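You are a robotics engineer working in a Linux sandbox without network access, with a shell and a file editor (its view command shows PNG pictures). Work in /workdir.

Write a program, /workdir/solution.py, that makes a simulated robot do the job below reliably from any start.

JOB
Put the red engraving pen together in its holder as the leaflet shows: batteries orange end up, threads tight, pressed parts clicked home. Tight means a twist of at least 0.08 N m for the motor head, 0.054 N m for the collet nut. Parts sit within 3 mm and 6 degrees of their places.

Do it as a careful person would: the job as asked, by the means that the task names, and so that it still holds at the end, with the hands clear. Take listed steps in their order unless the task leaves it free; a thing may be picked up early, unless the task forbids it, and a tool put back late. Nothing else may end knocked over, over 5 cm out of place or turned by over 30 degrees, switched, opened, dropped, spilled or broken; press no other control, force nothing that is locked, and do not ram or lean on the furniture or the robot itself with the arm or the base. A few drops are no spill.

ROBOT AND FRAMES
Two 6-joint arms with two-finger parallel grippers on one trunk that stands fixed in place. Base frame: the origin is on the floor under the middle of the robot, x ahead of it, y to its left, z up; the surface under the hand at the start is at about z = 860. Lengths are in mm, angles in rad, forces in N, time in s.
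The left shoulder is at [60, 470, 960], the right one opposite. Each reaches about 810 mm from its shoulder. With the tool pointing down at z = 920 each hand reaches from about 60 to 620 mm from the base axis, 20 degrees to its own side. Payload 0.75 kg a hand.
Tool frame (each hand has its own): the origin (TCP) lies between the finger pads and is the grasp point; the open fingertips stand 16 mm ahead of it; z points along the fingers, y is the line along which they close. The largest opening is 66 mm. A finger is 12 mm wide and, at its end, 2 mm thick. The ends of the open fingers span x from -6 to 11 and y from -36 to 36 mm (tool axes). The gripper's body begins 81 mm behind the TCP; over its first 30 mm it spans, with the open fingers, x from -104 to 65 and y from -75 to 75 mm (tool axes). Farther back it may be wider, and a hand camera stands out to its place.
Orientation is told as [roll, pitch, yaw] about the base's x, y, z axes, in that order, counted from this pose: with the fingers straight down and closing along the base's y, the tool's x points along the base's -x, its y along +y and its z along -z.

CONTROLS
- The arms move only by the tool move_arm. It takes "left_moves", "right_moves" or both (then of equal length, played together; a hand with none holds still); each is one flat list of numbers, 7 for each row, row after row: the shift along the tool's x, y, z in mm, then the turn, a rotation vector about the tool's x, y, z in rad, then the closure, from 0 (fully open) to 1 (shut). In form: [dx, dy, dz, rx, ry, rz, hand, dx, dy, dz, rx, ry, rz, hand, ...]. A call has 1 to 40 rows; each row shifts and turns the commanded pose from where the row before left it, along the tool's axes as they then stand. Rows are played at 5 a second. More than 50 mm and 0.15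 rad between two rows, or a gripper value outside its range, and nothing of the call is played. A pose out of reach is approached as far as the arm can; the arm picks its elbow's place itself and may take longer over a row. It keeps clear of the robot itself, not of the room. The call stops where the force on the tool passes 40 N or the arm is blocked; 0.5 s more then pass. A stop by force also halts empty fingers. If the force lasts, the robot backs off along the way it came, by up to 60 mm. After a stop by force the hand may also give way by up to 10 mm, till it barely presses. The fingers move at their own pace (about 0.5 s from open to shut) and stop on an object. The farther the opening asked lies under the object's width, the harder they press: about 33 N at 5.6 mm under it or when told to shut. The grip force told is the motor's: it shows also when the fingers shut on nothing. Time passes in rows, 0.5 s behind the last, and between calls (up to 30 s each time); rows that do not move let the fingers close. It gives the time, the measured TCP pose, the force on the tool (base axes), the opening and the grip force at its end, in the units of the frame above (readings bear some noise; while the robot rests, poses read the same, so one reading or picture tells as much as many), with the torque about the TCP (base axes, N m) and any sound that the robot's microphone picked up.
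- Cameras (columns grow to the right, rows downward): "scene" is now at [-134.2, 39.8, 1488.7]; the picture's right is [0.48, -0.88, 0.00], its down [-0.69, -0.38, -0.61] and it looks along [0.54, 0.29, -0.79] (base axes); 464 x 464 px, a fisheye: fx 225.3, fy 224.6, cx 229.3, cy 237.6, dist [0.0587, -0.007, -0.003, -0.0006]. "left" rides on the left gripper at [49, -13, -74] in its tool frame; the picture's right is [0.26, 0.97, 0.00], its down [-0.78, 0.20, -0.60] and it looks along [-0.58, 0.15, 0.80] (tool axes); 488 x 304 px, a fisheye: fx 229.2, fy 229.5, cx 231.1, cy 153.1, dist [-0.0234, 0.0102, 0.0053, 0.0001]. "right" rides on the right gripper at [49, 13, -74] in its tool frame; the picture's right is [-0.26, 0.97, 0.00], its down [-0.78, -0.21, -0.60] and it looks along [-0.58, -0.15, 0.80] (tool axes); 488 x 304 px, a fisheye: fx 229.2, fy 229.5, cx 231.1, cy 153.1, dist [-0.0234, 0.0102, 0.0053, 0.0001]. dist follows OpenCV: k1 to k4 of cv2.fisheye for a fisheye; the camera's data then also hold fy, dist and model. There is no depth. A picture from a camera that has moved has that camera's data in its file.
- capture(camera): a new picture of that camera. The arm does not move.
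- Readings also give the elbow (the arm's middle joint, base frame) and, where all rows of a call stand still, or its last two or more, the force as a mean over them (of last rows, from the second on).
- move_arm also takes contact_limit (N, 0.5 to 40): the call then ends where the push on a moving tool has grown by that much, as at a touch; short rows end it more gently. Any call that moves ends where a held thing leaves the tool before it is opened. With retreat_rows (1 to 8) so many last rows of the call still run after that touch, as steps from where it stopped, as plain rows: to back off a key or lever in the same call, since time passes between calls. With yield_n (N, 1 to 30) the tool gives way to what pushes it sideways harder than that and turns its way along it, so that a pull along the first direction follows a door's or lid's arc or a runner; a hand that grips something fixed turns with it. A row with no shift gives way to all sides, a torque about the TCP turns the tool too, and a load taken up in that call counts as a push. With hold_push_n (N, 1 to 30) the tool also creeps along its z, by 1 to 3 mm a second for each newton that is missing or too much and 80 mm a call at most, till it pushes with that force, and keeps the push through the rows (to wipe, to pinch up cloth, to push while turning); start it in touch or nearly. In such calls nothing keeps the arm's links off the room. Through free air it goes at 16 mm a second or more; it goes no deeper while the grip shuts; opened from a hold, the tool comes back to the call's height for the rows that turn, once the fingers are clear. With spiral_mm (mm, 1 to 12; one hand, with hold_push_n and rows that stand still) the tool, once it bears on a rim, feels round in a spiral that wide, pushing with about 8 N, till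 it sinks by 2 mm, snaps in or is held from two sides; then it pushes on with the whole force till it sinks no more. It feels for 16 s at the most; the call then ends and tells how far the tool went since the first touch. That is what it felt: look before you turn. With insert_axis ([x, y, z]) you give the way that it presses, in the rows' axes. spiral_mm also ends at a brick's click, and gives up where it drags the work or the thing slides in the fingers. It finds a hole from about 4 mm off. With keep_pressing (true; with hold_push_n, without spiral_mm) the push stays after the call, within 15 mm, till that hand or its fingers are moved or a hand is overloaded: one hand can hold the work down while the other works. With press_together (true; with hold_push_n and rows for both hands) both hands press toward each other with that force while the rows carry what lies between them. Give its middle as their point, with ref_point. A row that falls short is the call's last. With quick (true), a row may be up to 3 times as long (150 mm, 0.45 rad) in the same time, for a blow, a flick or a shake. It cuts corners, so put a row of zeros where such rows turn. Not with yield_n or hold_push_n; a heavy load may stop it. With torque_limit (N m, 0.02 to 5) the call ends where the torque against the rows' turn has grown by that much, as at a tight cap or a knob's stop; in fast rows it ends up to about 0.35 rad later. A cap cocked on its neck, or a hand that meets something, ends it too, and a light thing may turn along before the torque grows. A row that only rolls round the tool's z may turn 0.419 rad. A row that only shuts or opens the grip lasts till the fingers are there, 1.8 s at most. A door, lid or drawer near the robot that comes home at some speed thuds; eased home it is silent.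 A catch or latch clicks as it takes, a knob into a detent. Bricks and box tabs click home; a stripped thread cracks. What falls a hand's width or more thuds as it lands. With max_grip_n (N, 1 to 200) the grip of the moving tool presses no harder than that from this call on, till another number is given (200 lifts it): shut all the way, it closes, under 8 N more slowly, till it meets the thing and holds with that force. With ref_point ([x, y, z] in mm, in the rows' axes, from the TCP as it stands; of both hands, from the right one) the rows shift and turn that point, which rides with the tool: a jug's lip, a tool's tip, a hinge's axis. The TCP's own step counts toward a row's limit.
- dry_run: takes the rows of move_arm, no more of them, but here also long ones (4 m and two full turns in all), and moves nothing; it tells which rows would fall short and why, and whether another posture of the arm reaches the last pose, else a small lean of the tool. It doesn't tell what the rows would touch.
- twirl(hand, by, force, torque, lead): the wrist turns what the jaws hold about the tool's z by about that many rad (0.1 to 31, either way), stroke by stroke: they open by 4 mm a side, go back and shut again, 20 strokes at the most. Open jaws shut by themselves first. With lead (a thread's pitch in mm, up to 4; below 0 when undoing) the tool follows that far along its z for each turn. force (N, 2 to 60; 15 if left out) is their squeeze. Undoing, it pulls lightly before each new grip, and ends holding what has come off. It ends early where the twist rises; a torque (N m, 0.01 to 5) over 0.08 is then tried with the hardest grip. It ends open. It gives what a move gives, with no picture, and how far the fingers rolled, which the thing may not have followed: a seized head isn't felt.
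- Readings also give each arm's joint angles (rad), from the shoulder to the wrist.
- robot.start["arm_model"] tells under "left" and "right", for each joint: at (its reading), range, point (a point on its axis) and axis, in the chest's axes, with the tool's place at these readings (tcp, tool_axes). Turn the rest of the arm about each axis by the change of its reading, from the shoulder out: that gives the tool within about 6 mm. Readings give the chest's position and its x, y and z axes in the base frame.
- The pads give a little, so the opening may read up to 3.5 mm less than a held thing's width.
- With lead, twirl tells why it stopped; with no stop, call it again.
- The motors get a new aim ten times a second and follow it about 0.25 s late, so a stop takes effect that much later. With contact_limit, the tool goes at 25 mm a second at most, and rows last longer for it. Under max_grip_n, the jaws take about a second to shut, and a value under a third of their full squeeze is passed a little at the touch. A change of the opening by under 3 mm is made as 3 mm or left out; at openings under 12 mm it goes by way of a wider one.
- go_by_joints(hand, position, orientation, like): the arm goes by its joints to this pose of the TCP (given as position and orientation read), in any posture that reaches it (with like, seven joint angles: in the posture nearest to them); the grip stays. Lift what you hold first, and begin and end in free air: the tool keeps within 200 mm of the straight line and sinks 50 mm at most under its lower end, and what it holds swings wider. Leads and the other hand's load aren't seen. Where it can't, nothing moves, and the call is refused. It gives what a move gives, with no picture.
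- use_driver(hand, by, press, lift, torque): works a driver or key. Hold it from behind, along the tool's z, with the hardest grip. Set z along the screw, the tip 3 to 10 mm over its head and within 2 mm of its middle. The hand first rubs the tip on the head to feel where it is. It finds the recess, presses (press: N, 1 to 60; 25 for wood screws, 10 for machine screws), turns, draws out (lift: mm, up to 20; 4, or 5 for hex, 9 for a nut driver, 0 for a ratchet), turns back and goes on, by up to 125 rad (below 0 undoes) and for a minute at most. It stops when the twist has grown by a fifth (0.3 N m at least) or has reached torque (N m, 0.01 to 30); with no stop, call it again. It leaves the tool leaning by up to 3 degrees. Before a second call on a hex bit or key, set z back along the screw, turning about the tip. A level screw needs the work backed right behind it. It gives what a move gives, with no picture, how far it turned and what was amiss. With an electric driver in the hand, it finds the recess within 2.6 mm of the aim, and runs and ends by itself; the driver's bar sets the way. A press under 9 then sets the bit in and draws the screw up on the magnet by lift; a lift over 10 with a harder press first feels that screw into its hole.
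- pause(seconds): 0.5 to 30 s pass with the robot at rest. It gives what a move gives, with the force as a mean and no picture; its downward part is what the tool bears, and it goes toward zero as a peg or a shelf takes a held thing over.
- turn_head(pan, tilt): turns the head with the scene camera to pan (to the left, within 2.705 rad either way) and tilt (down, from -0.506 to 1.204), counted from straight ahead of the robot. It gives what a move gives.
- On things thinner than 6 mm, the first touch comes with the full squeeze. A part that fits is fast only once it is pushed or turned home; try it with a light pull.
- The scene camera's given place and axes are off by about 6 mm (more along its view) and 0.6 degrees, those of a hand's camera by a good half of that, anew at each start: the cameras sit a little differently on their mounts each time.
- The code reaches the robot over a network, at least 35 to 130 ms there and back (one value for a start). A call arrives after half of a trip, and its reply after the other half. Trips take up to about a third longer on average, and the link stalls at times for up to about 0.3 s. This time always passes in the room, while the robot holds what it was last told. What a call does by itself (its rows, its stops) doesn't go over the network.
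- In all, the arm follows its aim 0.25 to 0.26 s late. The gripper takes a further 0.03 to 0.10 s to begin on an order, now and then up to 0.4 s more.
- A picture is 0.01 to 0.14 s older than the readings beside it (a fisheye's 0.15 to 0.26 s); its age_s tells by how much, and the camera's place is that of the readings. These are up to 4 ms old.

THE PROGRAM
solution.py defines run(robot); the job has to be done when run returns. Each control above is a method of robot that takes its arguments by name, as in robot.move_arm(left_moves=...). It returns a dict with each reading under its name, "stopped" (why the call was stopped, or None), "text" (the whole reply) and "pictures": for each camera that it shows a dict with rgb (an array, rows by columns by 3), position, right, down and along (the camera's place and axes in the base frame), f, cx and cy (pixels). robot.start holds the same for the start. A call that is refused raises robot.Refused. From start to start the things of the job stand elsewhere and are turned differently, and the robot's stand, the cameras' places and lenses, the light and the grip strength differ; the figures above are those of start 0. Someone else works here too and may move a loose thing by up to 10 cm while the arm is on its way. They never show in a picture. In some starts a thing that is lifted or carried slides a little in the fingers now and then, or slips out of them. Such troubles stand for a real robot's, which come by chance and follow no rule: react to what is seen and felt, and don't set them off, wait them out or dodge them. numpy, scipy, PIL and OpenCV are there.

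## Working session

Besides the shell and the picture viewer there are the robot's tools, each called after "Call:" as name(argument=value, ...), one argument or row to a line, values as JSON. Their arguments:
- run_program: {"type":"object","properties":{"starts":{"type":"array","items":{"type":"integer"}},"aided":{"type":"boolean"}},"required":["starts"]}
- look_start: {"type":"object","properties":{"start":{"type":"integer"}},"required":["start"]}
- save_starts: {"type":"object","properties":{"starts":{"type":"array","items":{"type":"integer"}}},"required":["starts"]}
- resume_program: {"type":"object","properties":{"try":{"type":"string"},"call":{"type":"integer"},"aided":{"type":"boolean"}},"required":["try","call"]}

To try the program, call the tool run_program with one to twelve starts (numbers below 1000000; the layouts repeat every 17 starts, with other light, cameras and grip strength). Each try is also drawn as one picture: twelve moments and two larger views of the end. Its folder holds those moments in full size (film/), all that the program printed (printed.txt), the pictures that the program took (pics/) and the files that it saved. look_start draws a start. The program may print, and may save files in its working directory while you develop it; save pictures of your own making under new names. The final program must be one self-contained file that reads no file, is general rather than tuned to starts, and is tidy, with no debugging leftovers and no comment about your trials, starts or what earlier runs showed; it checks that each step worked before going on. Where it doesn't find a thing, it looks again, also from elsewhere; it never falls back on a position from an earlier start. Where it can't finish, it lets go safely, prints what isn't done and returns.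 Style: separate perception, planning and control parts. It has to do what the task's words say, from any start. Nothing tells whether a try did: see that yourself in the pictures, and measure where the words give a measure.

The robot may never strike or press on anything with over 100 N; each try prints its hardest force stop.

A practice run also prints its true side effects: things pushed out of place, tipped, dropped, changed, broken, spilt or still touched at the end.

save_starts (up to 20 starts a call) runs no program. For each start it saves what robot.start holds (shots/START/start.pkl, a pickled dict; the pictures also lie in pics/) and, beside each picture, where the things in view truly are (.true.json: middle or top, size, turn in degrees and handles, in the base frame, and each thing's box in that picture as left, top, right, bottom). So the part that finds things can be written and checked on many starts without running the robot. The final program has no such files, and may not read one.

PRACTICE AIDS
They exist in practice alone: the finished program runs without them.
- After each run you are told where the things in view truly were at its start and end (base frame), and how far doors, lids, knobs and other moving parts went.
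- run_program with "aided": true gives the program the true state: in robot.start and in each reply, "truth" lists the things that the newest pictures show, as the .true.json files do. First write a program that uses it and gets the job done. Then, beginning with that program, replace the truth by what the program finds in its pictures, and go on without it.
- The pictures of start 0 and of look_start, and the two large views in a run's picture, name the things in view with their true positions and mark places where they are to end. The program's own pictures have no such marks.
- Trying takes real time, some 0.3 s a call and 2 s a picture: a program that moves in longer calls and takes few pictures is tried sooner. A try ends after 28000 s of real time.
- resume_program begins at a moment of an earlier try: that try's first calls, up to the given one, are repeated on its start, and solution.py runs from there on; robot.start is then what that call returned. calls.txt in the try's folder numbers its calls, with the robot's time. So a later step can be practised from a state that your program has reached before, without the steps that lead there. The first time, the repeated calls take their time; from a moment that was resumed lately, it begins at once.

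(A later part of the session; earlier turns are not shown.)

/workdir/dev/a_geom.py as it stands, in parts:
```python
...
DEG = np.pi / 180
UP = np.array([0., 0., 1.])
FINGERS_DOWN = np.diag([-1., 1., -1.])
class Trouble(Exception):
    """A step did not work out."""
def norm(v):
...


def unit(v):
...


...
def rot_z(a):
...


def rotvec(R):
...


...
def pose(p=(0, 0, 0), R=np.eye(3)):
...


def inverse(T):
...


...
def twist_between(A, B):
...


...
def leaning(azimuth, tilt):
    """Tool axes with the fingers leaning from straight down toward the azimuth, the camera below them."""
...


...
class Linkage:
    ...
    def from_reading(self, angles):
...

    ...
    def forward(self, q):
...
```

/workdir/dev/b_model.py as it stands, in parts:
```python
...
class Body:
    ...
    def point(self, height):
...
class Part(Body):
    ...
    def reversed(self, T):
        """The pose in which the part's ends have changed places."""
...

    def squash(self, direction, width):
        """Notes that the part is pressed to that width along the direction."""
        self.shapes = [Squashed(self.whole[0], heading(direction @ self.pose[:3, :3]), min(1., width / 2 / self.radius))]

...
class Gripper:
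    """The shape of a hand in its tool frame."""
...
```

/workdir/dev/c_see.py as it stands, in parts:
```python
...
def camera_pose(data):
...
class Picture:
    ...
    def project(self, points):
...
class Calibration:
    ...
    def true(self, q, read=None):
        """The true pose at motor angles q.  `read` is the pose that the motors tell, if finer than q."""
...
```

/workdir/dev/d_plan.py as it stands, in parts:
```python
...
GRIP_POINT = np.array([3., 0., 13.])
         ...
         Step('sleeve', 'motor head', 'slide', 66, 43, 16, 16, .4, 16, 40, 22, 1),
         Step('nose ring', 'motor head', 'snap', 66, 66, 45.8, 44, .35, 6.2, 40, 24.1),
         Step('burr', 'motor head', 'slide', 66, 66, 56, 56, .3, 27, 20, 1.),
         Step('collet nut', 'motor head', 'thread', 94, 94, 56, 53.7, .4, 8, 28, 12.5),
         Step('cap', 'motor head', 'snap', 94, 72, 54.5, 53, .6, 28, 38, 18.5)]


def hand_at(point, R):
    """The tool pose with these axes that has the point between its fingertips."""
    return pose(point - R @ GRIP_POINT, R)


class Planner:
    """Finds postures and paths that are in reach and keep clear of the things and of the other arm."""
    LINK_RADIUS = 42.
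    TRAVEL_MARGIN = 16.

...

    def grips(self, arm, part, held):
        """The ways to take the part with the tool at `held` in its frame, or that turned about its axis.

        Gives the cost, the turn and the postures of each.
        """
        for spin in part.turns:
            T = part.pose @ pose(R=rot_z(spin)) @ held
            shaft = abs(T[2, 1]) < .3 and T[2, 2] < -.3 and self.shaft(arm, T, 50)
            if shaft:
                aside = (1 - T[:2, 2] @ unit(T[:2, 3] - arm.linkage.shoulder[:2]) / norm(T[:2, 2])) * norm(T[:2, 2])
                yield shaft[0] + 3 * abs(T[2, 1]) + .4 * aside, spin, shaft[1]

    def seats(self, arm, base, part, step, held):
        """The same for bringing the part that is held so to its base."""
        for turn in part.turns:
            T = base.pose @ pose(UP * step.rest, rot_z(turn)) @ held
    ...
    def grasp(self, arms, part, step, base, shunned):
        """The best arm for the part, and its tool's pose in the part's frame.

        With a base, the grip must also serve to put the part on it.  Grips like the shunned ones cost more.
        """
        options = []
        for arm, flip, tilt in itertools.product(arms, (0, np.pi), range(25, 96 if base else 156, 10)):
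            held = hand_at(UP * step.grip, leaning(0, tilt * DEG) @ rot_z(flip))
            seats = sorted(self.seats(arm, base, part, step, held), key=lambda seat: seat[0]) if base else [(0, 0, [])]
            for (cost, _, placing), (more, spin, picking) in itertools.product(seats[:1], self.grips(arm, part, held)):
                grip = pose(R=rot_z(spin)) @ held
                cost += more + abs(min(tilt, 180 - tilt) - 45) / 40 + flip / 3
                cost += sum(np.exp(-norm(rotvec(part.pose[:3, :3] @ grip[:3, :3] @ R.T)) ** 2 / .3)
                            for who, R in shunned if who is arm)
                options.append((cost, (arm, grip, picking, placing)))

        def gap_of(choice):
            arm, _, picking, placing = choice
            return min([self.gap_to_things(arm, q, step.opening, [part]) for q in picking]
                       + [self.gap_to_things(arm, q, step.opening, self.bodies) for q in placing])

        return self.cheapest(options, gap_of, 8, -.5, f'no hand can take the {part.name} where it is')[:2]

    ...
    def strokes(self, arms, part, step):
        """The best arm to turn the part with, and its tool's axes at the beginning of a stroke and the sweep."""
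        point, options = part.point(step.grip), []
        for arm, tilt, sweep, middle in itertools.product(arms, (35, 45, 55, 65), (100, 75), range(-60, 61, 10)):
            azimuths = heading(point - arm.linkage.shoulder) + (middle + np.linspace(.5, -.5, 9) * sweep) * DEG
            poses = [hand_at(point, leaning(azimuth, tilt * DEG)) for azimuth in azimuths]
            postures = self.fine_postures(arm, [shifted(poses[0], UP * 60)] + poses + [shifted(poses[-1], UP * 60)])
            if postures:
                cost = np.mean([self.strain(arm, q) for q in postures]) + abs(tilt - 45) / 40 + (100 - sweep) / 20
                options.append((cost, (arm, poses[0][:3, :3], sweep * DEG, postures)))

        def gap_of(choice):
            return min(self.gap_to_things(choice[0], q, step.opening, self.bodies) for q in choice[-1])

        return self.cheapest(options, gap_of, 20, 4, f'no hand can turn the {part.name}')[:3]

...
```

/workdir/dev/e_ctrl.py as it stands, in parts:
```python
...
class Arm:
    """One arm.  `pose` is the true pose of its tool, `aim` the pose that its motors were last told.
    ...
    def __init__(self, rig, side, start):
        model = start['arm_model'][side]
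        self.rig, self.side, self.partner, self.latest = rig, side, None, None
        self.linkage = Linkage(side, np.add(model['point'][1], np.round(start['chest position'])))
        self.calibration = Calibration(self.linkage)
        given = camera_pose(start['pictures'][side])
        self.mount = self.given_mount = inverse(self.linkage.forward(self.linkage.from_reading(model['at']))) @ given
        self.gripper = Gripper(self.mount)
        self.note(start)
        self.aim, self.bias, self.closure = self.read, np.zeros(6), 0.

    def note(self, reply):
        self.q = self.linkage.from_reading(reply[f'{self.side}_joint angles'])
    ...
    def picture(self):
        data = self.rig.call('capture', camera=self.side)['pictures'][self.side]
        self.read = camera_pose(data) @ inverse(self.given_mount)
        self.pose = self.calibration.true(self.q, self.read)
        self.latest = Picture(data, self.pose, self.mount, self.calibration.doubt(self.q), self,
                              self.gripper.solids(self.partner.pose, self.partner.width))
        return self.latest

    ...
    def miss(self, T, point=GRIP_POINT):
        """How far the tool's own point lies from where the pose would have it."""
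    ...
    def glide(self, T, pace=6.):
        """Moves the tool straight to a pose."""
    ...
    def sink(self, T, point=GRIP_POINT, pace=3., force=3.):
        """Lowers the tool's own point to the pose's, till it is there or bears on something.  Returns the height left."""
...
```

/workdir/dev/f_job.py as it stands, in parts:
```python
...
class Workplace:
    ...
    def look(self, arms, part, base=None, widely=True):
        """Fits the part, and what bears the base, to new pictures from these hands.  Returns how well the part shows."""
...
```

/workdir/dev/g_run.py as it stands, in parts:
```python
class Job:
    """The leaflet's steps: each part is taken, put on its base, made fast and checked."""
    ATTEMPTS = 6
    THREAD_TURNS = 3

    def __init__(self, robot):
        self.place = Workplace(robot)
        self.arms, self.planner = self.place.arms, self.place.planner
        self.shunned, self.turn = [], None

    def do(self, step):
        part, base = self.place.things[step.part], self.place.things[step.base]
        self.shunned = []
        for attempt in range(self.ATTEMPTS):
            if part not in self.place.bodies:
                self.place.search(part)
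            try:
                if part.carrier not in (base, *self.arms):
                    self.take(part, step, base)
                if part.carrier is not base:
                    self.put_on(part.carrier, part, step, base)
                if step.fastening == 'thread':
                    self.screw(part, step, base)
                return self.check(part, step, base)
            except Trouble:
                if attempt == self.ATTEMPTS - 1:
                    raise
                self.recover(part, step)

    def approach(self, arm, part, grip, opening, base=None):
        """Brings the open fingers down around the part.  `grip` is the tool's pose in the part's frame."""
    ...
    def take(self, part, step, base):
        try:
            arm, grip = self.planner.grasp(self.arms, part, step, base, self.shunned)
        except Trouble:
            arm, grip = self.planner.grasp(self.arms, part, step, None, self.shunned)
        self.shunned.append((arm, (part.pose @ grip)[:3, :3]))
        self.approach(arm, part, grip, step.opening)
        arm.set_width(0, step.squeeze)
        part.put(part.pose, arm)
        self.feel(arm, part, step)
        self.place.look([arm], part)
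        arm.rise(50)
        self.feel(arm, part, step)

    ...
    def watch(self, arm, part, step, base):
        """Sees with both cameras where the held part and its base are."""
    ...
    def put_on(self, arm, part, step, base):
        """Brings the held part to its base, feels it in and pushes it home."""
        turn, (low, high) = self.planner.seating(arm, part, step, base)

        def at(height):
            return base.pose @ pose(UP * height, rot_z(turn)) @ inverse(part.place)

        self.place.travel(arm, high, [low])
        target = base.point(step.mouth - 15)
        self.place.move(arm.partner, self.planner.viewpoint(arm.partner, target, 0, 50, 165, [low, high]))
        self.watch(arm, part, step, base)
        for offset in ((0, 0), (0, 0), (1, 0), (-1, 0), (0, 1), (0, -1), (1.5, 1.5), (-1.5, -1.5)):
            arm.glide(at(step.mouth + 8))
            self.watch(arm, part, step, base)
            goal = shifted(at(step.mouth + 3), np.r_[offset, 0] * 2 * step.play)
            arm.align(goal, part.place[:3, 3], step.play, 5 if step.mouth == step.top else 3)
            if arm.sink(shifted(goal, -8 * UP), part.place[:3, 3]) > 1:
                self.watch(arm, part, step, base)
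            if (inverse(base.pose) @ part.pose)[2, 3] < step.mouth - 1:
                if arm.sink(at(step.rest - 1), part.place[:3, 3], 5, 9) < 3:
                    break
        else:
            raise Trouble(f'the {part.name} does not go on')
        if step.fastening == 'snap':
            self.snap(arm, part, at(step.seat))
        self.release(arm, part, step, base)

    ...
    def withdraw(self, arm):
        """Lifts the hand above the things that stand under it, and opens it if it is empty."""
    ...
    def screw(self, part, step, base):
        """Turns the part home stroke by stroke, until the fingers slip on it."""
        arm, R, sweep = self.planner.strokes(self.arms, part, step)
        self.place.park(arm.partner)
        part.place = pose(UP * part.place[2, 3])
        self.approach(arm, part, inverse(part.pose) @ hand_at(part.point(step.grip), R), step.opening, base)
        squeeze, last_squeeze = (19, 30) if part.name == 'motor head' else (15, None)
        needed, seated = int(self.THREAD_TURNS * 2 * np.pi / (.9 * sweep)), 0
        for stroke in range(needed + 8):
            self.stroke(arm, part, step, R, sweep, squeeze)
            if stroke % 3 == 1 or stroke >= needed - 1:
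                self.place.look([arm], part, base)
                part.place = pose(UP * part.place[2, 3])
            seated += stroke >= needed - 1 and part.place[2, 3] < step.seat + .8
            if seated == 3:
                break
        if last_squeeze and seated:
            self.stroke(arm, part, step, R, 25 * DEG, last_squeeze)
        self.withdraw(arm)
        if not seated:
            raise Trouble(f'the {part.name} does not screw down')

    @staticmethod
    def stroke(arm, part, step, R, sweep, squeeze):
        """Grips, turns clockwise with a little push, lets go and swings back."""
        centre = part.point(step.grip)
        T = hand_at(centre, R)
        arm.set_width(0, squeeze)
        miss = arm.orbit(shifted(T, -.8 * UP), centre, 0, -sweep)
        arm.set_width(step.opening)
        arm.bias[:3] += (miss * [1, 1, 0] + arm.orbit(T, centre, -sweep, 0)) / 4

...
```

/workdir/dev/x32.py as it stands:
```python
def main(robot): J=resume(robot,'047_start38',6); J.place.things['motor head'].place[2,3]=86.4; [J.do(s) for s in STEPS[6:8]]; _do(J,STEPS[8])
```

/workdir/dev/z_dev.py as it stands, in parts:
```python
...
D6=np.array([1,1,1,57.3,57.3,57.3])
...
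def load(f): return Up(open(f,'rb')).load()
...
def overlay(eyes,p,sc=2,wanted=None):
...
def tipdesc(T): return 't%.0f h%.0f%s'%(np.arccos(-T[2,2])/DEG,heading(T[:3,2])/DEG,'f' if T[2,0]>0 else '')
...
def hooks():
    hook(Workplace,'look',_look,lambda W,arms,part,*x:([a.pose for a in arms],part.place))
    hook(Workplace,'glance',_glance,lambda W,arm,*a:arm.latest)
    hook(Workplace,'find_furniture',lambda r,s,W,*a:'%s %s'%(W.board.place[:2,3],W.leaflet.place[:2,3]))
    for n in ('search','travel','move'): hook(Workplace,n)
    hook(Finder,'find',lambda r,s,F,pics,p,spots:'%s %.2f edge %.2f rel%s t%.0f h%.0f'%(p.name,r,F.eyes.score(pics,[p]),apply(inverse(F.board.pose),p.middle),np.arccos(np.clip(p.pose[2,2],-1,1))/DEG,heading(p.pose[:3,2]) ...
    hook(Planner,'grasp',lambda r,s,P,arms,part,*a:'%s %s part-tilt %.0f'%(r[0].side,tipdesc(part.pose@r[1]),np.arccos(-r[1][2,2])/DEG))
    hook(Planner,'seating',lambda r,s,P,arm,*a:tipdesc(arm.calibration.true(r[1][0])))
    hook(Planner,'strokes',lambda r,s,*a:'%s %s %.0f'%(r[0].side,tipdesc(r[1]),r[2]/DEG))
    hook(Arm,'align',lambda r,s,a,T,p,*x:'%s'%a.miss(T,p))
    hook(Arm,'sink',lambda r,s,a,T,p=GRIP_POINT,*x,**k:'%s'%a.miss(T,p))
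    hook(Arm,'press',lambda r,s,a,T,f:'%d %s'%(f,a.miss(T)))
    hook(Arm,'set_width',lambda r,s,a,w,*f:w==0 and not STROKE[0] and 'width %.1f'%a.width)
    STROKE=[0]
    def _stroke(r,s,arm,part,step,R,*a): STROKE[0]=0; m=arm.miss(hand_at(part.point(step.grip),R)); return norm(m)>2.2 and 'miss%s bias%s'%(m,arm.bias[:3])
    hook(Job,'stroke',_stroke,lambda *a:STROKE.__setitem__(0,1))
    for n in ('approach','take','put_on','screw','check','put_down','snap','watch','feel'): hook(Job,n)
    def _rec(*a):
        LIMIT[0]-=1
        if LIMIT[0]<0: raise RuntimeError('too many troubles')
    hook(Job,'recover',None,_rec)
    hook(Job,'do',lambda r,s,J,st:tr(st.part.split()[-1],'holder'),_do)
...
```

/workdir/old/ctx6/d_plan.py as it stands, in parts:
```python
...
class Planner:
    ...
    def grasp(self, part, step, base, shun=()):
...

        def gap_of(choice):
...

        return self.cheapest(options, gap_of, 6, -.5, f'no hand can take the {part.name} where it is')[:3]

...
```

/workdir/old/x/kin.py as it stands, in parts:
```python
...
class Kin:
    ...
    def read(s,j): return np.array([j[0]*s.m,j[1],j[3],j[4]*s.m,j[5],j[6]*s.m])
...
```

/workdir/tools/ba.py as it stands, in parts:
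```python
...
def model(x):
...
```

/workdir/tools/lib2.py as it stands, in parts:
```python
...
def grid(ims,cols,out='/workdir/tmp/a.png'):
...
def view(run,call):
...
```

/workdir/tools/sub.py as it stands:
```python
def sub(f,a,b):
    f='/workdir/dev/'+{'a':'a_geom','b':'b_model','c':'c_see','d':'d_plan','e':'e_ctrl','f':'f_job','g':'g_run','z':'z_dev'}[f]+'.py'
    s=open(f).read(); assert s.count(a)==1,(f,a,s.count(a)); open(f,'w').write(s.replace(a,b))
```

View /workdir/tmp/a.png

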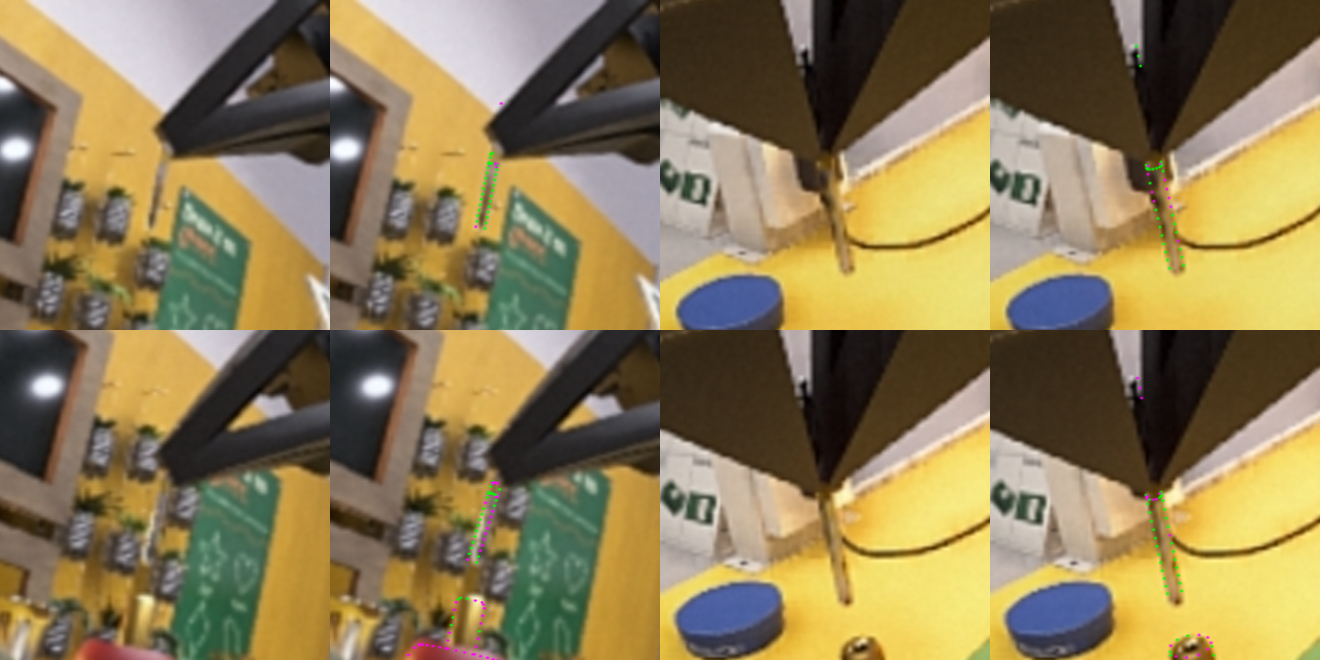

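```bash
cd /workdir && ls runs/048_start38/pics | head -5; cat > tmp/t1.py <<'EOF'
exec(open('/workdir/tools/lib2.py').read())
L=pickle.load(open('/workdir/runs/048_start38/log.pkl','rb')); D={n:(name,kw,r) for n,name,kw,r in L}
np.set_printoptions(precision=2)
for f in sorted(glob.glob('/workdir/runs/048_start38/v0*.pkl'))[:9]:
    n=int(f.split('/v')[1][:4]); b,a,P=load(f)
    r=[D[k][2] for k in range(n,n-4,-1) if k in D and D[k][0]=='pause'][0]
    for p in P:
        arm=p.arm; R=Rotation.from_euler('xyz',r[arm.side+'_orientation']).as_matrix()@FINGERS_DOWN; T=pose(r[arm.side+'_position'],R)
        F=arm.linkage.forward(arm.linkage.from_reading(r[arm.side+'_joint angles']))
        d=inverse(T)@arm.read; e=inverse(F)@arm.read
        print(n,arm.side,d[:3,3],rotvec(d[:3,:3])/DEG,'| vs fk',e[:3,3],rotvec(e[:3,:3])/DEG,'| fit-true',twist_between(arm.calibration.true(arm.q,arm.read),p.base)*D6)
print(D[439][2].keys())
S=pickle.load(open('/workdir/shots/38/start.pkl','rb'))
for s in ('left','right'):
    print(S['arm_model'][s]['at'],S[s+'_joint angles'],S['arm_model'][s]['tcp'],S[s+'_position'],S['chest position'])
EOF
python tmp/t1.py
```

```text
484_right.json
484_right.png
490_right.json
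490_right.png
496_right.json
439 right [-0.38  0.12  0.39] [-0.06 -0.02 -0.06] | vs fk [-0.56  0.12  0.36] [-0.02 -0.   -0.  ] | fit-true [ 0.  0.  0. -0.  0. -0.]
445 right [-0.41  0.3  -0.11] [-0.01 -0.03 -0.05] | vs fk [-0.1  -0.18  0.38] [ 0.07  0.04 -0.13] | fit-true [ 0.  0.  0. -0.  0.  0.]
452 left [-0.87 -1.01 -0.53] [-0.07 -0.05 -0.06] | vs fk [-0.62 -0.91 -0.54] [-0.06 -0.07 -0.08] | fit-true [ 0.   -0.01  0.    0.   -0.    0.  ]
452 right [-0.81 -0.    0.9 ] [-0.04  0.09 -0.  ] | vs fk [-1.26 -0.48  0.88] [-0.02 -0.02  0.1 ] | fit-true [ 0. -0. -0. -0.  0. -0.]
456 left [-0.97 -1.   -0.84] [ 0.02 -0.07  0.02] | vs fk [-1.64 -0.7  -0.96] [-0.1  -0.21 -0.12] | fit-true [-0.    0.01 -0.    0.    0.    0.  ]
456 right [-0.59 -0.05  0.84] [-0.04  0.16 -0.01] | vs fk [-0.22 -0.64  1.3 ] [-0.01  0.15  0.06] | fit-true [-0.  0.  0. -0.  0.  0.]
476 left [-0.79 -0.86 -0.72] [-0.11 -0.07 -0.01] | vs fk [-0.58 -0.96 -0.8 ] [-0.04 -0.09 -0.07] | fit-true [-0.  0. -0.  0.  0.  0.]
476 right [-0.7  -0.26  0.47] [-0.06  0.08 -0.07] | vs fk [-0.74  0.08  0.6 ] [-0.07  0.1  -0.05] | fit-true [-0.  0.  0. -0. -0. -0.]
484 right [-0.43 -0.2   0.4 ] [-0.06  0.11 -0.02] | vs fk [-0.62 -0.24  0.56] [-0.03  0.09  0.02] | fit-true [ 0.   -0.01 -0.    0.   -0.   -0.  ]
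492 right [-0.79 -0.32  0.5 ] [ 0.02  0.13 -0.09] | vs fk [-0.41 -0.2   0.79] [-0.02  0.12 -0.05] | fit-true [ 0. -0. -0.  0. -0. -0.]
499 left [-0.82 -0.62 -0.65] [-0.09 -0.09 -0.  ] | vs fk [-0.26 -1.26 -0.31] [-0.03 -0.02  0.  ] | fit-true [-0.  0. -0. -0.  0. -0.]
499 right [-0.63 -0.08  0.53] [-0.05  0.07 -0.01] | vs fk [-0.32 -0.46  0.82] [-0.07  0.14  0.03] | fit-true [-0.    0.01  0.    0.    0.   -0.  ]
503 left [-0.82 -0.61 -0.65] [-0.04 -0.1   0.02] | vs fk [-0.69 -1.22 -0.78] [-0.03 -0.08 -0.01] | fit-true [-0.  0. -0. -0.  0. -0.]
503 right [-0.79 -0.04  0.6 ] [-0.04  0.08 -0.04] | vs fk [-0.58 -0.45  0.85] [-0.05  0.07  0.07] | fit-true [ 0.  0.  0. -0. -0. -0.]
dict_keys(['stopped', 'text', 'taken', 'truth'])
[1.06308, 0.35203, 0.0, 1.00671, 0.00035, 1.79821, 1.05819] [1.063, 0.353, 0.0, 1.007, 0.0, 1.798, 1.058] [278.6, 77.1, 124.5] [278.7, 77.0, 1084.3] [0.1, -0.1, 960.1]
[0.69586, 0.07924, 0.0, 1.38841, 0.00192, 1.68686, 0.6915] [0.696, 0.079, 0.0, 1.388, 0.002, 1.688, 0.691] [350.6, -226.8, 125.6] [350.6, -226.8, 1085.9] [0.1, -0.1, 960.1]
```

```bash
cd /workdir && cat > tmp/t1.py <<'EOF'
exec(open('/workdir/tools/lib2.py').read())
np.set_printoptions(precision=2)
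for k in (38,3,4,5,20,21):
  S=pickle.load(open('/workdir/shots/%d/start.pkl'%k,'rb'))
  for s in ('left','right'):
    a=Arm(None,s,S); m=inverse(a.read)@camera_pose(S['pictures'][s]); d=inverse(a.read)@camera_pose(S['pictures'][s])@inverse(a.given_mount)
    print(k,s,d[:3,3],rotvec(d[:3,:3])/DEG,m[:3,3],rotvec(m[:3,:3])/DEG,a.linkage.shoulder)
EOF
python tmp/t1.py
```

```text
38 left [ 0.19  0.12 -0.22] [0.04 0.05 0.11] [ 49.68 -12.21 -74.23] [-31.02 -24.06  72.44] [ 60. 470. 960.]
38 right [-0.    0.02  0.36] [-0.01  0.07 -0.09] [ 48.6   13.62 -74.31] [-25.62 -33.36 100.7 ] [  60. -470.  960.]
3 left [ 0.2  -0.04 -0.03] [0.   0.07 0.1 ] [ 47.85 -13.06 -74.13] [-31.15 -23.99  72.54] [ 60. 470. 960.]
3 right [ 0.15  0.03 -0.15] [-0.02  0.02 -0.03] [ 48.78  12.18 -74.62] [-25.73 -33.4  100.87] [  60. -470.  960.]
4 left [ 0.14 -0.01 -0.04] [0.03 0.04 0.04] [ 48.97 -12.06 -74.24] [-31.2  -24.03  72.39] [ 60. 470. 960.]
4 right [ 0.15  0.15 -0.16] [-0.01  0.1  -0.02] [ 47.98  13.56 -74.85] [-25.67 -33.35 100.81] [  60. -470.  960.]
5 left [ 0.07  0.14 -0.3 ] [0.05 0.06 0.03] [ 48.45 -13.4  -74.56] [-31.16 -24.13  72.42] [ 60. 470. 960.]
5 right [ 0.09  0.04 -0.05] [ 0.03 -0.   -0.09] [ 49.17  12.33 -74.47] [-25.82 -33.56 100.77] [  60. -470.  960.]
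20 left [ 0.08 -0.07 -0.  ] [0.01 0.08 0.1 ] [ 48.57 -13.81 -74.16] [-31.01 -24.    72.44] [ 60. 470. 960.]
20 right [ 0.05 -0.05 -0.08] [-0.02  0.05 -0.01] [ 49.27  12.45 -74.44] [-25.59 -33.4  100.78] [  60. -470.  960.]
21 left [0.02 0.09 0.08] [-0.04  0.06  0.01] [ 47.85 -12.7  -74.15] [-31.19 -23.89  72.42] [ 60. 470. 960.]
21 right [0.11 0.04 0.01] [ 0.04  0.08 -0.1 ] [ 48.41  12.62 -74.41] [-25.63 -33.31 100.74] [  60. -470.  960.]
```

```bash
cd /workdir && cat > tmp/t1.py <<'EOF'
exec(open('/workdir/tools/lib2.py').read())
E,P,n=view(48,456)
grid([overlay(E,p,3)[330:912,330:1130] for p in P],2)
EOF
python tmp/t1.py
```

```text
(no output)
```

View /workdir/tmp/a.png

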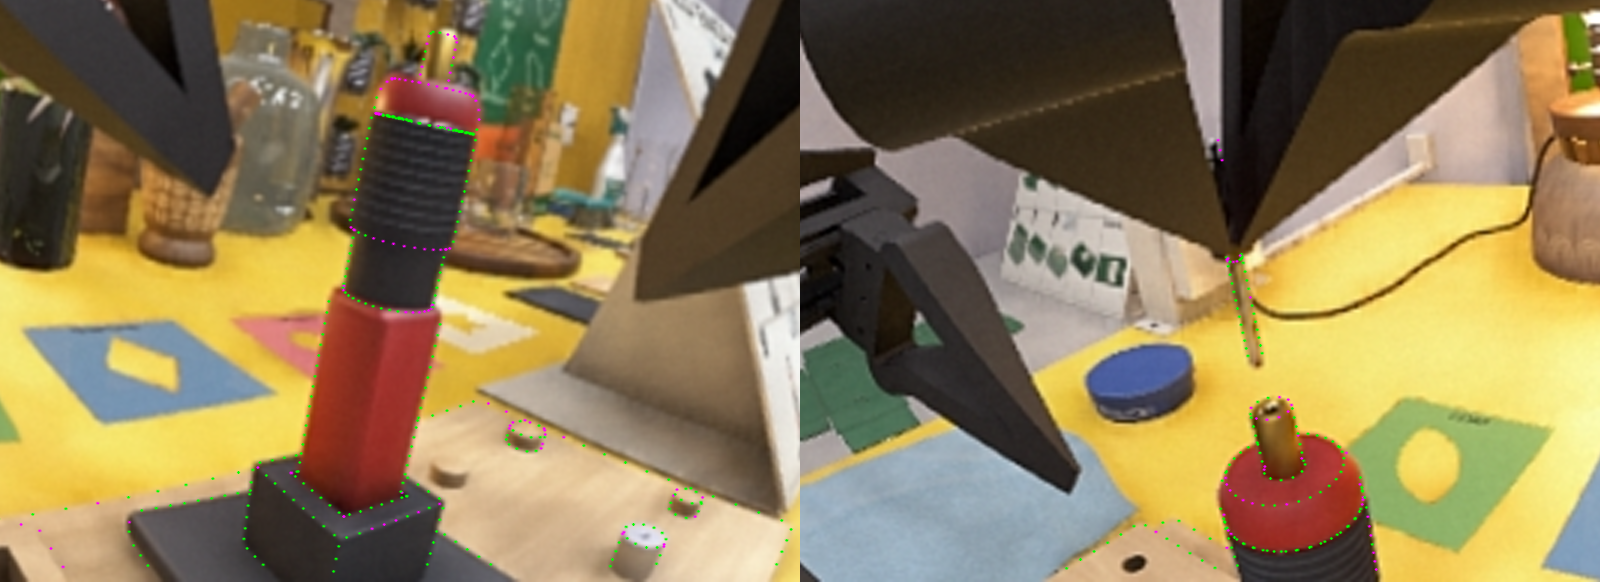

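```bash
cd /workdir && PYTHONPATH=tools python - <<'EOF'
from sub import sub
sub('e','''        given = camera_pose(start['pictures'][side])
        self.mount = self.given_mount = inverse(self.linkage.forward(self.linkage.from_reading(model['at']))) @ given
        self.gripper = Gripper(self.mount)
        self.note(start)
''','''        self.note(start)
        self.mount = self.given_mount = inverse(self.read) @ camera_pose(start['pictures'][side])
        self.gripper = Gripper(self.mount)
''')
sub('e','''        self.read = camera_pose(data) @ inverse(self.given_mount)
        self.pose = self.calibration.true(self.q, self.read)
        self.latest''','''        self.latest''')
sub('d',"66, 66, 45.8, 44,","66, 66, 45.6, 44,")
sub('d',"66, 66, 56, 56, .3","66, 66, 55.6, 55.6, .3")
sub('d',"94, 94, 56, 53.7, .4, 8, 28, 12.5)","93.6, 93.6, 55.6, 53.3, .4, 8, 28, 12.5)")
sub('d',"94, 72, 54.5, 53,","93.6, 72, 54.2, 52.7,")
sub('d','''def hand_at(point, R):
    """The tool pose with these axes that has the point between its fingertips."""
    return pose(point - R @ GRIP_POINT, R)
''','''def hand_at(point, R):
    """The tool pose with these axes that has the point between its fingertips."""
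    return pose(point - R @ GRIP_POINT, R)


def hand_around(point, R):
    """The same with the fingers reaching farther past an upright axis, so that they cannot roll off what they turn."""
    return hand_at(point + 2.5 * unit(R[:, 2] * [1, 1, 0]), R)
''')
sub('d',"poses = [hand_at(point, leaning(azimuth, tilt * DEG)) for","poses = [hand_around(point, leaning(azimuth, tilt * DEG)) for")
s=open('dev/g_run.py').read()
a=s.index("        self.approach(arm, part, inverse(part.pose) @ hand_at"); b=s.index("    @staticmethod\n    def stroke")
s=s[:a]+'''        self.approach(arm, part, inverse(part.pose) @ hand_around(part.point(step.grip), R), step.opening, base)
        squeeze, last_squeeze = (19, 28) if part.name == 'motor head' else (17, None)
        fall, heights = (step.rest - step.seat) * sweep / self.THREAD, []
        for _ in range(int(2 * self.THREAD / sweep)):
            self.stroke(arm, part, step, R, sweep, squeeze)
            self.turned += .9 * sweep
            self.place.look([arm], part, base)
            part.place = pose(UP * part.place[2, 3])
            heights.append(part.place[2, 3])
            stalled = len(heights) > 3 and heights[-4] - heights[-1] < 1.2 * fall
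            if stalled and self.turned > self.THREAD + sweep / 2 and heights[-1] < step.seat + 1:
                break
        else:
            raise Trouble(f'the {part.name} does not screw down')
        if last_squeeze:
            self.stroke(arm, part, step, R, 25 * DEG, last_squeeze)
        self.withdraw(arm)

'''+s[b:]
open('dev/g_run.py','w').write(s)
sub('g',"    THREAD_TURNS = 3\n","    THREAD = 3 * 2 * np.pi\n")
sub('g',"self.shunned, self.turn = [], None","self.shunned, self.turned = [], 0.")
sub('g',"        self.shunned = []\n","        self.shunned, self.turned = [], 0.\n")
sub('g',"        T = hand_at(centre, R)\n","        T = hand_around(centre, R)\n")
sub('z',"m=arm.miss(hand_at(part.point(step.grip),R))","m=arm.miss(hand_around(part.point(step.grip),R))")
EOF
cat > tmp/t1.py <<'EOF'
exec(open('/workdir/tools/lib2.py').read())
ims=[]
for k in (38,55):
    J,last=load('/workdir/runs/045_start%d/close.pkl'%k); cap=J.place.things['cap']
    for p in last['cap']:
        u=p.project(cap.middle); sc=4; half=45
        raw=cv2.resize(np.ascontiguousarray(p.rgb[:,:,::-1]),None,fx=sc,fy=sc,interpolation=cv2.INTER_CUBIC)
        c=p.project(cap.point(56)); cv2.circle(raw,tuple((c*sc).astype(int).tolist()),4,(0,0,255),-1)
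        ims.append(cv2.warpAffine(raw,np.float32([[1,0,half*sc-u[0]*sc],[0,1,half*sc-u[1]*sc]]),(2*half*sc,2*half*sc))[::-1,::-1]); print(norm(p.eye-cap.middle))
grid(ims,4)
EOF
python tmp/t1.py
```

```text
131.38818971940182
168.11586500902544
132.97717127037896
169.60907773142455
```

View /workdir/tmp/a.png

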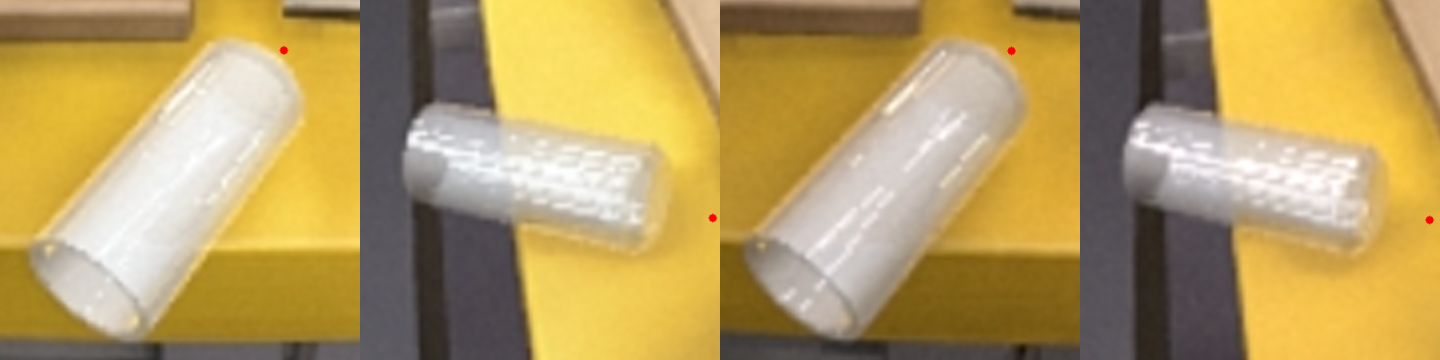

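```bash
cd /workdir && PYTHONPATH=tools python - <<'EOF'
from sub import sub
sub('d','''    def grips(self, arm, part, held):
        """The ways to take the part with the tool at `held` in its frame, or that turned about its axis.

        Gives the cost, the turn and the postures of each.
        """
        for spin in part.turns:
            T = part.pose @ pose(R=rot_z(spin)) @ held
            shaft = abs(T[2, 1]) < .3 and T[2, 2] < -.3 and self.shaft(arm, T, 50)
            if shaft:
                aside = (1 - T[:2, 2] @ unit(T[:2, 3] - arm.linkage.shoulder[:2]) / norm(T[:2, 2])) * norm(T[:2, 2])
                yield shaft[0] + 3 * abs(T[2, 1]) + .4 * aside, spin, shaft[1]

    def seats(self, arm, base, part, step, held):
        """The same for bringing the part that is held so to its base."""
''','''    def grips(self, arm, part, held):
        """The ways to take the part with the tool at `held` in its frame, or in a frame that it looks the same in.

        Gives for each the cost, that frame in the part's own, and the postures.
        """
        for frame in part.symmetries():
            T = part.pose @ frame @ held
            shaft = abs(T[2, 1]) < .3 and T[2, 2] < -.3 and self.shaft(arm, T, 50)
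            if shaft:
                aside = (1 - T[:2, 2] @ unit(T[:2, 3] - arm.linkage.shoulder[:2]) / norm(T[:2, 2])) * norm(T[:2, 2])
                yield shaft[0] + 3 * abs(T[2, 1]) + .4 * aside, frame, shaft[1]

    def seats(self, arm, base, part, step, held):
        """The ways to bring the part that is held so to its base: the cost, its turn there and the postures of each."""
''')
sub('d','''        """The best arm for the part, and its tool's pose in the part's frame.
''','''        """The best arm for the part, the frame in which it is to be taken, and the tool's pose in that frame.
''')
sub('d','''(more, spin, picking) in itertools.product(seats[:1], self.grips(arm, part, held)):
                grip = pose(R=rot_z(spin)) @ held
''','''(more, frame, picking) in itertools.product(seats[:1], self.grips(arm, part, held)):
''')
sub('d',"rotvec(part.pose[:3, :3] @ grip[:3, :3] @ R.T)","rotvec((part.pose @ frame @ held)[:3, :3] @ R.T)")
sub('d',"(arm, grip, picking, placing)))","(arm, frame, held, picking, placing)))")
sub('d',"arm, _, picking, placing = choice","arm, *_, picking, placing = choice")
sub('d',"where it is')[:2]","where it is')[:3]")
sub('b','''    def squash(self''','''    def symmetries(self):
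        """The frames, in its own, in which the part is just the same."""
        frames = [pose(R=rot_z(turn)) for turn in self.turns]
        return frames + [self.reversed(frame) for frame in frames if self.name == 'sleeve']

    def squash(self''')
sub('g','''            arm, grip = self.planner.grasp(self.arms, part, step, base, self.shunned)
        except Trouble:
            arm, grip = self.planner.grasp(self.arms, part, step, None, self.shunned)
''','''            arm, frame, grip = self.planner.grasp(self.arms, part, step, base, self.shunned)
        except Trouble:
            arm, frame, grip = self.planner.grasp(self.arms, part, step, None, self.shunned)
        part.place = part.place @ frame
''')
sub('z',"tipdesc(part.pose@r[1]),np.arccos(-r[1][2,2])/DEG)","tipdesc(part.pose@r[1]@r[2]),np.arccos(-r[2][2,2])/DEG)")
sub('g','''        self.watch(arm, part, step, base)
        for offset''','''        self.watch(arm, part, step, base)
        if step.top > step.mouth:
            arm.glide(at(step.top + 5))
            if arm.sink(at(step.mouth + 10), part.place[:3, 3], 4, 0) > 5:
                part.place = part.reversed(part.place)
                raise Trouble(f'the {part.name} is held upside down')
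        for offset''')
EOF
echo "def main(robot): go_on(robot,'048_start38',7)" > dev/x32.py; ./mk x32
```

```text
(no output)
```

Call:
resume_program(
  try="048_start38",
  call=476,
  aided=true,
)

```text
start 38: the program ran to its end; ended at 1361 s after 415 calls; force stops 0; side effects: ek guard is still touched; picture: runs/049_start38/film.png
truly, at the start (base frame, mm): battery barrel middle [383.0, 34.0, 917.0], turned -90.0 degrees; battery middle [383.0, 89.0, 891.0], turned -90.0 degrees; battery middle [328.0, 89.0, 891.0], turned -90.0 degrees; rubber grip sleeve middle [454.0, -198.0, 874.0], turned 161.0 degrees; motor head middle [380.0, -152.0, 902.0], turned -90.0 degrees; nose ring middle [275.0, -5.0, 873.0], turned -90.0 degrees; yellow-banded burr middle [295.0, -152.0, 893.0], turned -90.0 degrees; collet nut middle [271.0, 52.0, 877.0], turned -90.0 degrees; clear guard cap middle [205.0, -236.0, 869.0], turned 58.0 degrees; pen parts board middle [335.0, -60.0, 872.0], turned -90.0 degrees; assembly holder middle [355.0, -60.0, 890.0], turned -90.0 degrees; polishing cloth middle [335.0, 246.0, 861.0], its own corners [[236.0, 353.0, 861.0], [225.0, 159.0, 861.0], [422.0, 146.0, 862.0], [433.0, 340.0, 862.0]], 100% lying open; heart stencil middle [530.0, -235.0, 860.0], turned -94.0 degrees; engraving pen leaflet middle [335.0, -470.0, 993.0], turned -93.0 degrees; diamond stencil middle [535.0, -100.0, 860.0], turned -88.0 degrees; star stencil middle [535.0, -370.0, 860.0], turned -87.0 degrees
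truly, at the end (base frame, mm): battery barrel middle [356.0, -60.0, 929.0], turned -98.0 degrees; rubber grip sleeve middle [356.0, -60.0, 997.0], turned -127.0 degrees; motor head middle [356.0, -60.0, 1000.0], turned -59.0 degrees; nose ring middle [356.0, -60.0, 1016.0], turned -95.0 degrees; yellow-banded burr middle [356.0, -60.0, 1042.0], turned -10.0 degrees; collet nut middle [356.0, -60.0, 1029.0], turned 144.0 degrees; clear guard cap middle [354.0, -61.0, 1071.0], turned 128.0 degrees; assembly holder middle [356.0, -60.0, 890.0], turned -95.0 degrees; pen parts board middle [335.0, -60.0, 872.0], turned -90.0 degrees; leaf stencil middle [530.0, 35.0, 860.0], turned -92.0 degrees; diamond stencil middle [535.0, -100.0, 860.0], turned -88.0 degrees; polishing cloth middle [335.0, 246.0, 861.0], its own corners [[236.0, 353.0, 861.0], [225.0, 159.0, 861.0], [422.0, 146.0, 862.0], [433.0, 340.0, 862.0]], 100% lying open; heart stencil middle [530.0, -235.0, 860.0], turned -94.0 degrees; top left drawer unit drawer middle [453.0, 35.0, 744.0], slid to 0.0 (shut 0.0, open 475.0); silver polish tin lid middle [505.0, 250.0, 879.0], turned -90.0 degrees; silver polish tin middle [505.0, 250.0, 870.0], turned -90.0 degrees
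truly, parts that move: top left drawer unit drawer slides from 0 (shut) to 475 (open) mm: 0 at the start, 0 to 0 on the way, 0 at the end; second left drawer unit drawer slides from 0 (shut) to 475 (open) mm: 0 at the start, 0 to 0 on the way, 0 at the end
```

```bash
cd /workdir && ./pr 49 170 | grep -v '^ *$' | head -70; python tools/ty.py 49 nut,holder,motor 400 999 | tail -8
```

```text
== STEP 7 collet nut call 476 t=760 real 0
476-476 grasp right t35 h60 part-tilt 35
482-484 look collet 0.65 r:0.64/0.65[-0.5 0.5 -0.5] mv0.2/0.0
485-485 align [-0.1 0.2 0.3]
485-486 sink [-0.7 1.4 0.5]
486-487 set_width width 12.0
487-489 look collet 0.36 r:0.53/0.36[-0.2 -0.1 -0.2] mv0.8/0.4
490-490 seating t35 h56
493-496 look collet 0.43 l:0.47/0.42[-0.5 -0.7 1. ] r:0.44/0.42[0.2 0. -0.3] mv1.3/2.1 rel[2. 0.7 116.4] lean2.1
497-500 look collet 0.36 l:0.45/0.40[-0.2 -0.1 -0.1] r:0.47/0.31[0. 0.1 -0.5] mv0.8/0.2 rel[0.1 -0.2 101.4] lean0.4
500-505 align [0.5 -0.2 -1.8]
505-509 sink [1.4 0.4 0.4]
509-522 sink [-1. -1.7 -11.7]
523-526 look collet 0.33 l:0.45/0.32[-0. -0.1 0.2] r:0.50/0.33[0.4 0.4 1.2] mv0.7/2.4 rel[0.4 -1.2 97.6] lean2.7
526-530 align [-0.1 0.4 0.4]
530-535 sink [1.1 1.2 4.4]
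535-551 sink [-0.4 -1.1 -11.9]
552-555 look collet 0.36 l:0.44/0.34[0. -0. -0.1] r:0.49/0.36[0.3 0.2 1.1] mv0.2/0.5 rel[2.7 -0.9 99.5] lean0.6
555-562 align [0.3 0.2 -0.9]
562-567 sink [0.9 1.1 3.6]
567-578 sink [-1.3 -1.2 -11.7]
579-582 look collet 0.41 l:0.48/0.44[-0.1 -0.1 -0.2] r:0.50/0.37[0.1 -0. 0.8] mv0.2/2.0 rel[-0.1 -1.2 99.6] lean2.0
582-588 align [0. 0.4 1.3]
588-593 sink [0.6 0.3 0.9]
593-606 sink [-0.6 -0.8 -11.6]
607-610 look collet 0.38 l:0.45/0.43[0.1 -0. -0.1] r:0.49/0.32[-0.1 0.3 0.4] mv0.2/0.1 rel[5.1 0.3 97.5] lean0.7
610-613 align [0.3 0.2 0.7]
613-618 sink [-0.1 1.5 1.4]
618-632 sink [-0.6 -1. -11.7]
633-636 look collet 0.36 l:0.46/0.43[0.1 -0. -0.1] r:0.49/0.29[-0.2 -0.1 0.5] mv0.2/0.3 rel[1.1 -1.3 99.7] lean0.7
636-644 align [0.1 -0.4 -0.9]
644-647 sink [0.7 0.3 0.5]
647-657 sink [-0.6 -0.6 -11.7]
658-661 look collet 0.36 l:0.47/0.40[0. 0. -0.1] r:0.50/0.31[-0.1 0.1 1. ] mv0.2/0.4 rel[0.9 -0.4 96.5] lean0.4
661-663 align [0.3 0. -0.1]
663-666 sink [0.1 -0.6 -5.5]
666-669 look collet 0.36 l:0.48/0.41[-0.1 0. 0.1] r:0.50/0.30[0.4 0.3 0. ] mv0.1/0.7 rel[1. 2. 94.2] lean0.2
670-673 look collet 0.34 l:0.45/0.37[0.1 -0.1 -0.1] r:0.49/0.31[-0.2 0. 0.4] mv0.2/0.6 rel[2.6 -0.9 101. ] lean0.2
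673-678 align [0.3 -0.1 0.4]
678-684 sink [0.2 0.6 -0.4]
684-695 sink [-0.8 -1.4 -11.6]
 TROUBLE 695 put_on the collet nut does not go on
699-701 look collet 0.46 r:0.42/0.46[-1.2 -0.6 1.2] mv0.7/7.2
702-705 sink [1.1 -1. -5.1]
709-709 grasp left t38 h-40 part-tilt 45
713-715 look collet 0.57 l:0.46/0.57[0.7 1. 0.2] mv1.4/0.2
716-717 align [-0.5 -0.1 0.8]
717-718 sink [-0.7 0.2 -0.6]
718-719 set_width width 12.5
719-721 look collet 0.41 l:0.39/0.41[0.7 -0.2 -0.1] mv0.9/6.0
722-722 seating t39 h-62
725-728 look collet 0.47 l:0.43/0.50[-0.2 -0.8 0. ] r:0.53/0.44[-0.3 0.5 -0.7] mv0.7/1.5 rel[0.8 1.1 124.9] lean2.3
729-732 look collet 0.47 l:0.45/0.46[-0. -0.4 -0.7] r:0.52/0.46[-0. -0.1 -0.1] mv0.1/0.4 rel[0.3 0.7 100.5] lean0.4
732-735 align [-0.1 0. -1.1]
735-737 sink [-0.2 0.1 -0.4]
737-754 sink [1.5 -1.1 -1. ]
758-758 strokes right t45 h84 100
762-764 look collet 0.56 r:0.55/0.56[0.5 0.7 -1.3] mv0.5/0.1 rel[0. 0. 55.5] lean0.1
765-766 align [0.2 -0.3 -1.6]
766-767 sink [1.4 0.6 -0.4]
771-773 look collet 0.54 r:0.53/0.54[0.2 0.1 0.1] mv0.2/0.1 rel[0. 0. 55.3] lean0.1
777-779 look collet 0.49 r:0.52/0.49[0.4 0.1 -0. ] mv0.2/0.1 rel[-0. 0. 55.1] lean0.1
783-785 look collet 0.51 r:0.53/0.51[0.1 0.1 0.2] mv0.3/0.1 rel[-0. 0. 54.8] lean0.1
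789-791 look collet 0.52 r:0.53/0.52[0.2 0.1 0.2] mv0.1/0.0 rel[-0. 0. 54.7] lean0.0
795-797 look collet 0.52 r:0.56/0.52[0.1 0.2 0.1] mv0.2/0.1 rel[0. 0. 54.5] lean0.1
801-803 look collet 0.51 r:0.56/0.51[0.1 -0. 0.2] mv0.2/0.1 rel[0. 0. 54.3] lean0.1
807-809 look collet 0.54 r:0.56/0.54[0.1 0.1 0.2] mv0.1/0.1 rel[-0. 0. 54.2] lean0.1
813-815 look collet 0.52 r:0.54/0.52[0.1 0.1 0.2] mv0.2/0.0 rel[0. 0. 54.] lean0.0
819-821 look collet 0.51 r:0.53/0.51[-0.1 0.1 0.1] mv0.1/0.0 rel[0.1 -0. 53.9] lean0.0
825-827 look collet 0.52 r:0.55/0.52[0.2 0.1 0.2] mv0.4/0.2 rel[-0.1 0. 53.5] lean0.2
809 motor  [356, -60] y-58 t0 z967; collet [356, -60] y-175 t0 z1022; assemb [356, -60] y-95 t0 z869;
815 motor  [356, -60] y-59 t0 z967; collet [356, -60] y92 t0 z1021; assemb [356, -60] y-95 t0 z869;
821 motor  [356, -60] y-58 t0 z967; collet [356, -60] y3 t0 z1021; assemb [356, -60] y-95 t0 z869;
827 motor  [356, -60] y-58 t0 z967; collet [356, -60] y-93 t0 z1021; assemb [356, -60] y-95 t0 z869;
833 motor  [356, -60] y-58 t0 z967; collet [356, -60] y170 t0 z1021; assemb [356, -60] y-95 t0 z869;
839 motor  [356, -60] y-59 t0 z967; collet [356, -60] y144 t0 z1021; assemb [356, -60] y-95 t0 z869;
862 assemb [356, -60] y-95 t0 z869;
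878 motor  [356, -60] y-59 t0 z967; collet [356, -60] y144 t0 z1021; assemb [356, -60] y-95 t0 z869;
```

```bash
cd /workdir && python tools/vv.py 49 484,764 30 5; ./pr 49 170 | grep -v '^ *$' | sed -n '71,110p'
```

```text
831-833 look collet 0.52 r:0.54/0.52[0.2 0.1 0.2] mv0.1/0.1 rel[-0. 0. 53.4] lean0.1
837-839 look collet 0.53 r:0.54/0.53[-0. 0.1 0.1] mv0.1/0.1 rel[-0. 0. 53.4] lean0.1
843-845 look collet 0.49 r:0.53/0.49[0.1 0.1 0.2] mv0.1/0.1 rel[-0. 0. 53.2] lean0.1
849-851 look collet 0.51 r:0.54/0.51[0.1 0.3 0.2] mv0.1/0.2 rel[-0.1 0. 53.3] lean0.2
853-856 look collet 0.53 l:0.52/0.00[0.3 0.1 -0.2] r:0.53/0.53[-0.1 0.1 0.2] mv0.2/0.0 rel[-0. 0. 53.1] lean0.0
 TRUE collet nu [356.0, -60.0] y144 t0 z[1021.0, 1036.0]; assembly [356.0, -60.0] y-95 t0 z[869.0, 911.0];
== STEP 8 cap call 856 t=1317 real 668
856-856 grasp right t11 h32 part-tilt 95
860-862 look cap 0.48 r:0.50/0.48[-0.7 -0.4 1.4] mv1.2/1.1
863-866 align [0. 0.2 0.9]
866-867 sink [0.4 0.1 -0.4]
867-868 set_width width 17.8
868-870 look cap 0.48 r:0.51/0.48[-0.2 -0.2 -0.5] mv0.6/0.3
871-871 seating t94 h53
 REFUSED 872 go_by_joints it found no way there; nothing moved
 REFUSED 873 go_by_joints it found no way there; nothing moved
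876-879 look cap 0.23 l:0.46/0.30[0.3 -0.3 0.2] r:0.16/0.16[-0.8 -1.6 0.1] mv0.4/0.3 rel[-3.2 -0.9 126.3] lean1.1
880-885 sink [0.3 -0.4 1.4]
886-889 look cap 0.17 l:0.43/0.22[-0. -0.2 0. ] r:0.31/0.12[-0.9 -0.2 0.2] mv0.2/1.3 rel[-1. -0.2 80.5] lean1.3
 TROUBLE 889 watch the cap does not show in the fingers
Traceback (most recent call last):
 File "solution.py", line 1689, in do
 self.put_on(part.carrier, part, step, base)
 ~~~~~~~~~~~^^^^^^^^^^^^^^^^^^^^^^^^^^^^^^^^
 File "solution.py", line 1931, in g
 try: r=f(*a,**k)
 ~^^^^^^^^
 File "solution.py", line 1766, in put_on
 self.watch(arm, part, step, base)
 ~~~~~~~~~~^^^^^^^^^^^^^^^^^^^^^^^
 File "solution.py", line 1931, in g
 try: r=f(*a,**k)
 ~^^^^^^^^
 File "solution.py", line 1746, in watch
 raise Trouble(f'the {part.name} does not show in the fingers')
<run_path>.Trouble: the cap does not show in the fingers
During handling of the above exception, another exception occurred:
Traceback (most recent call last):
 File "solution.py", line 1981, in run
 try: main(REC)
```

View /workdir/tmp/a.png

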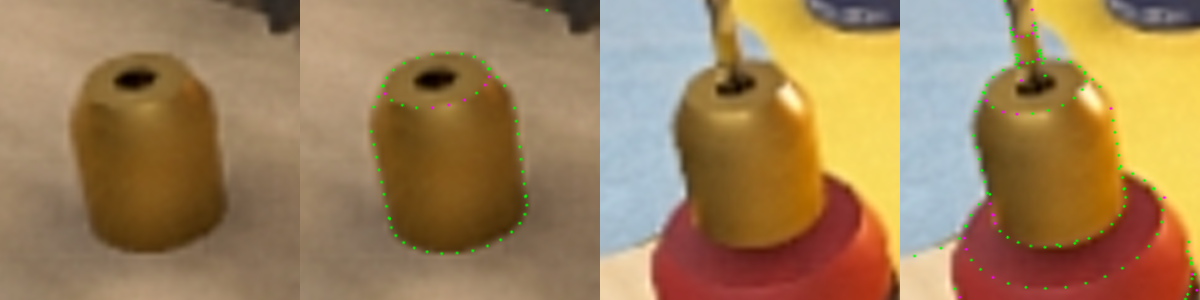

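```bash
cd /workdir && python tools/vv.py 49 862,870,879,889 75 2
```

```text
(no output)
```

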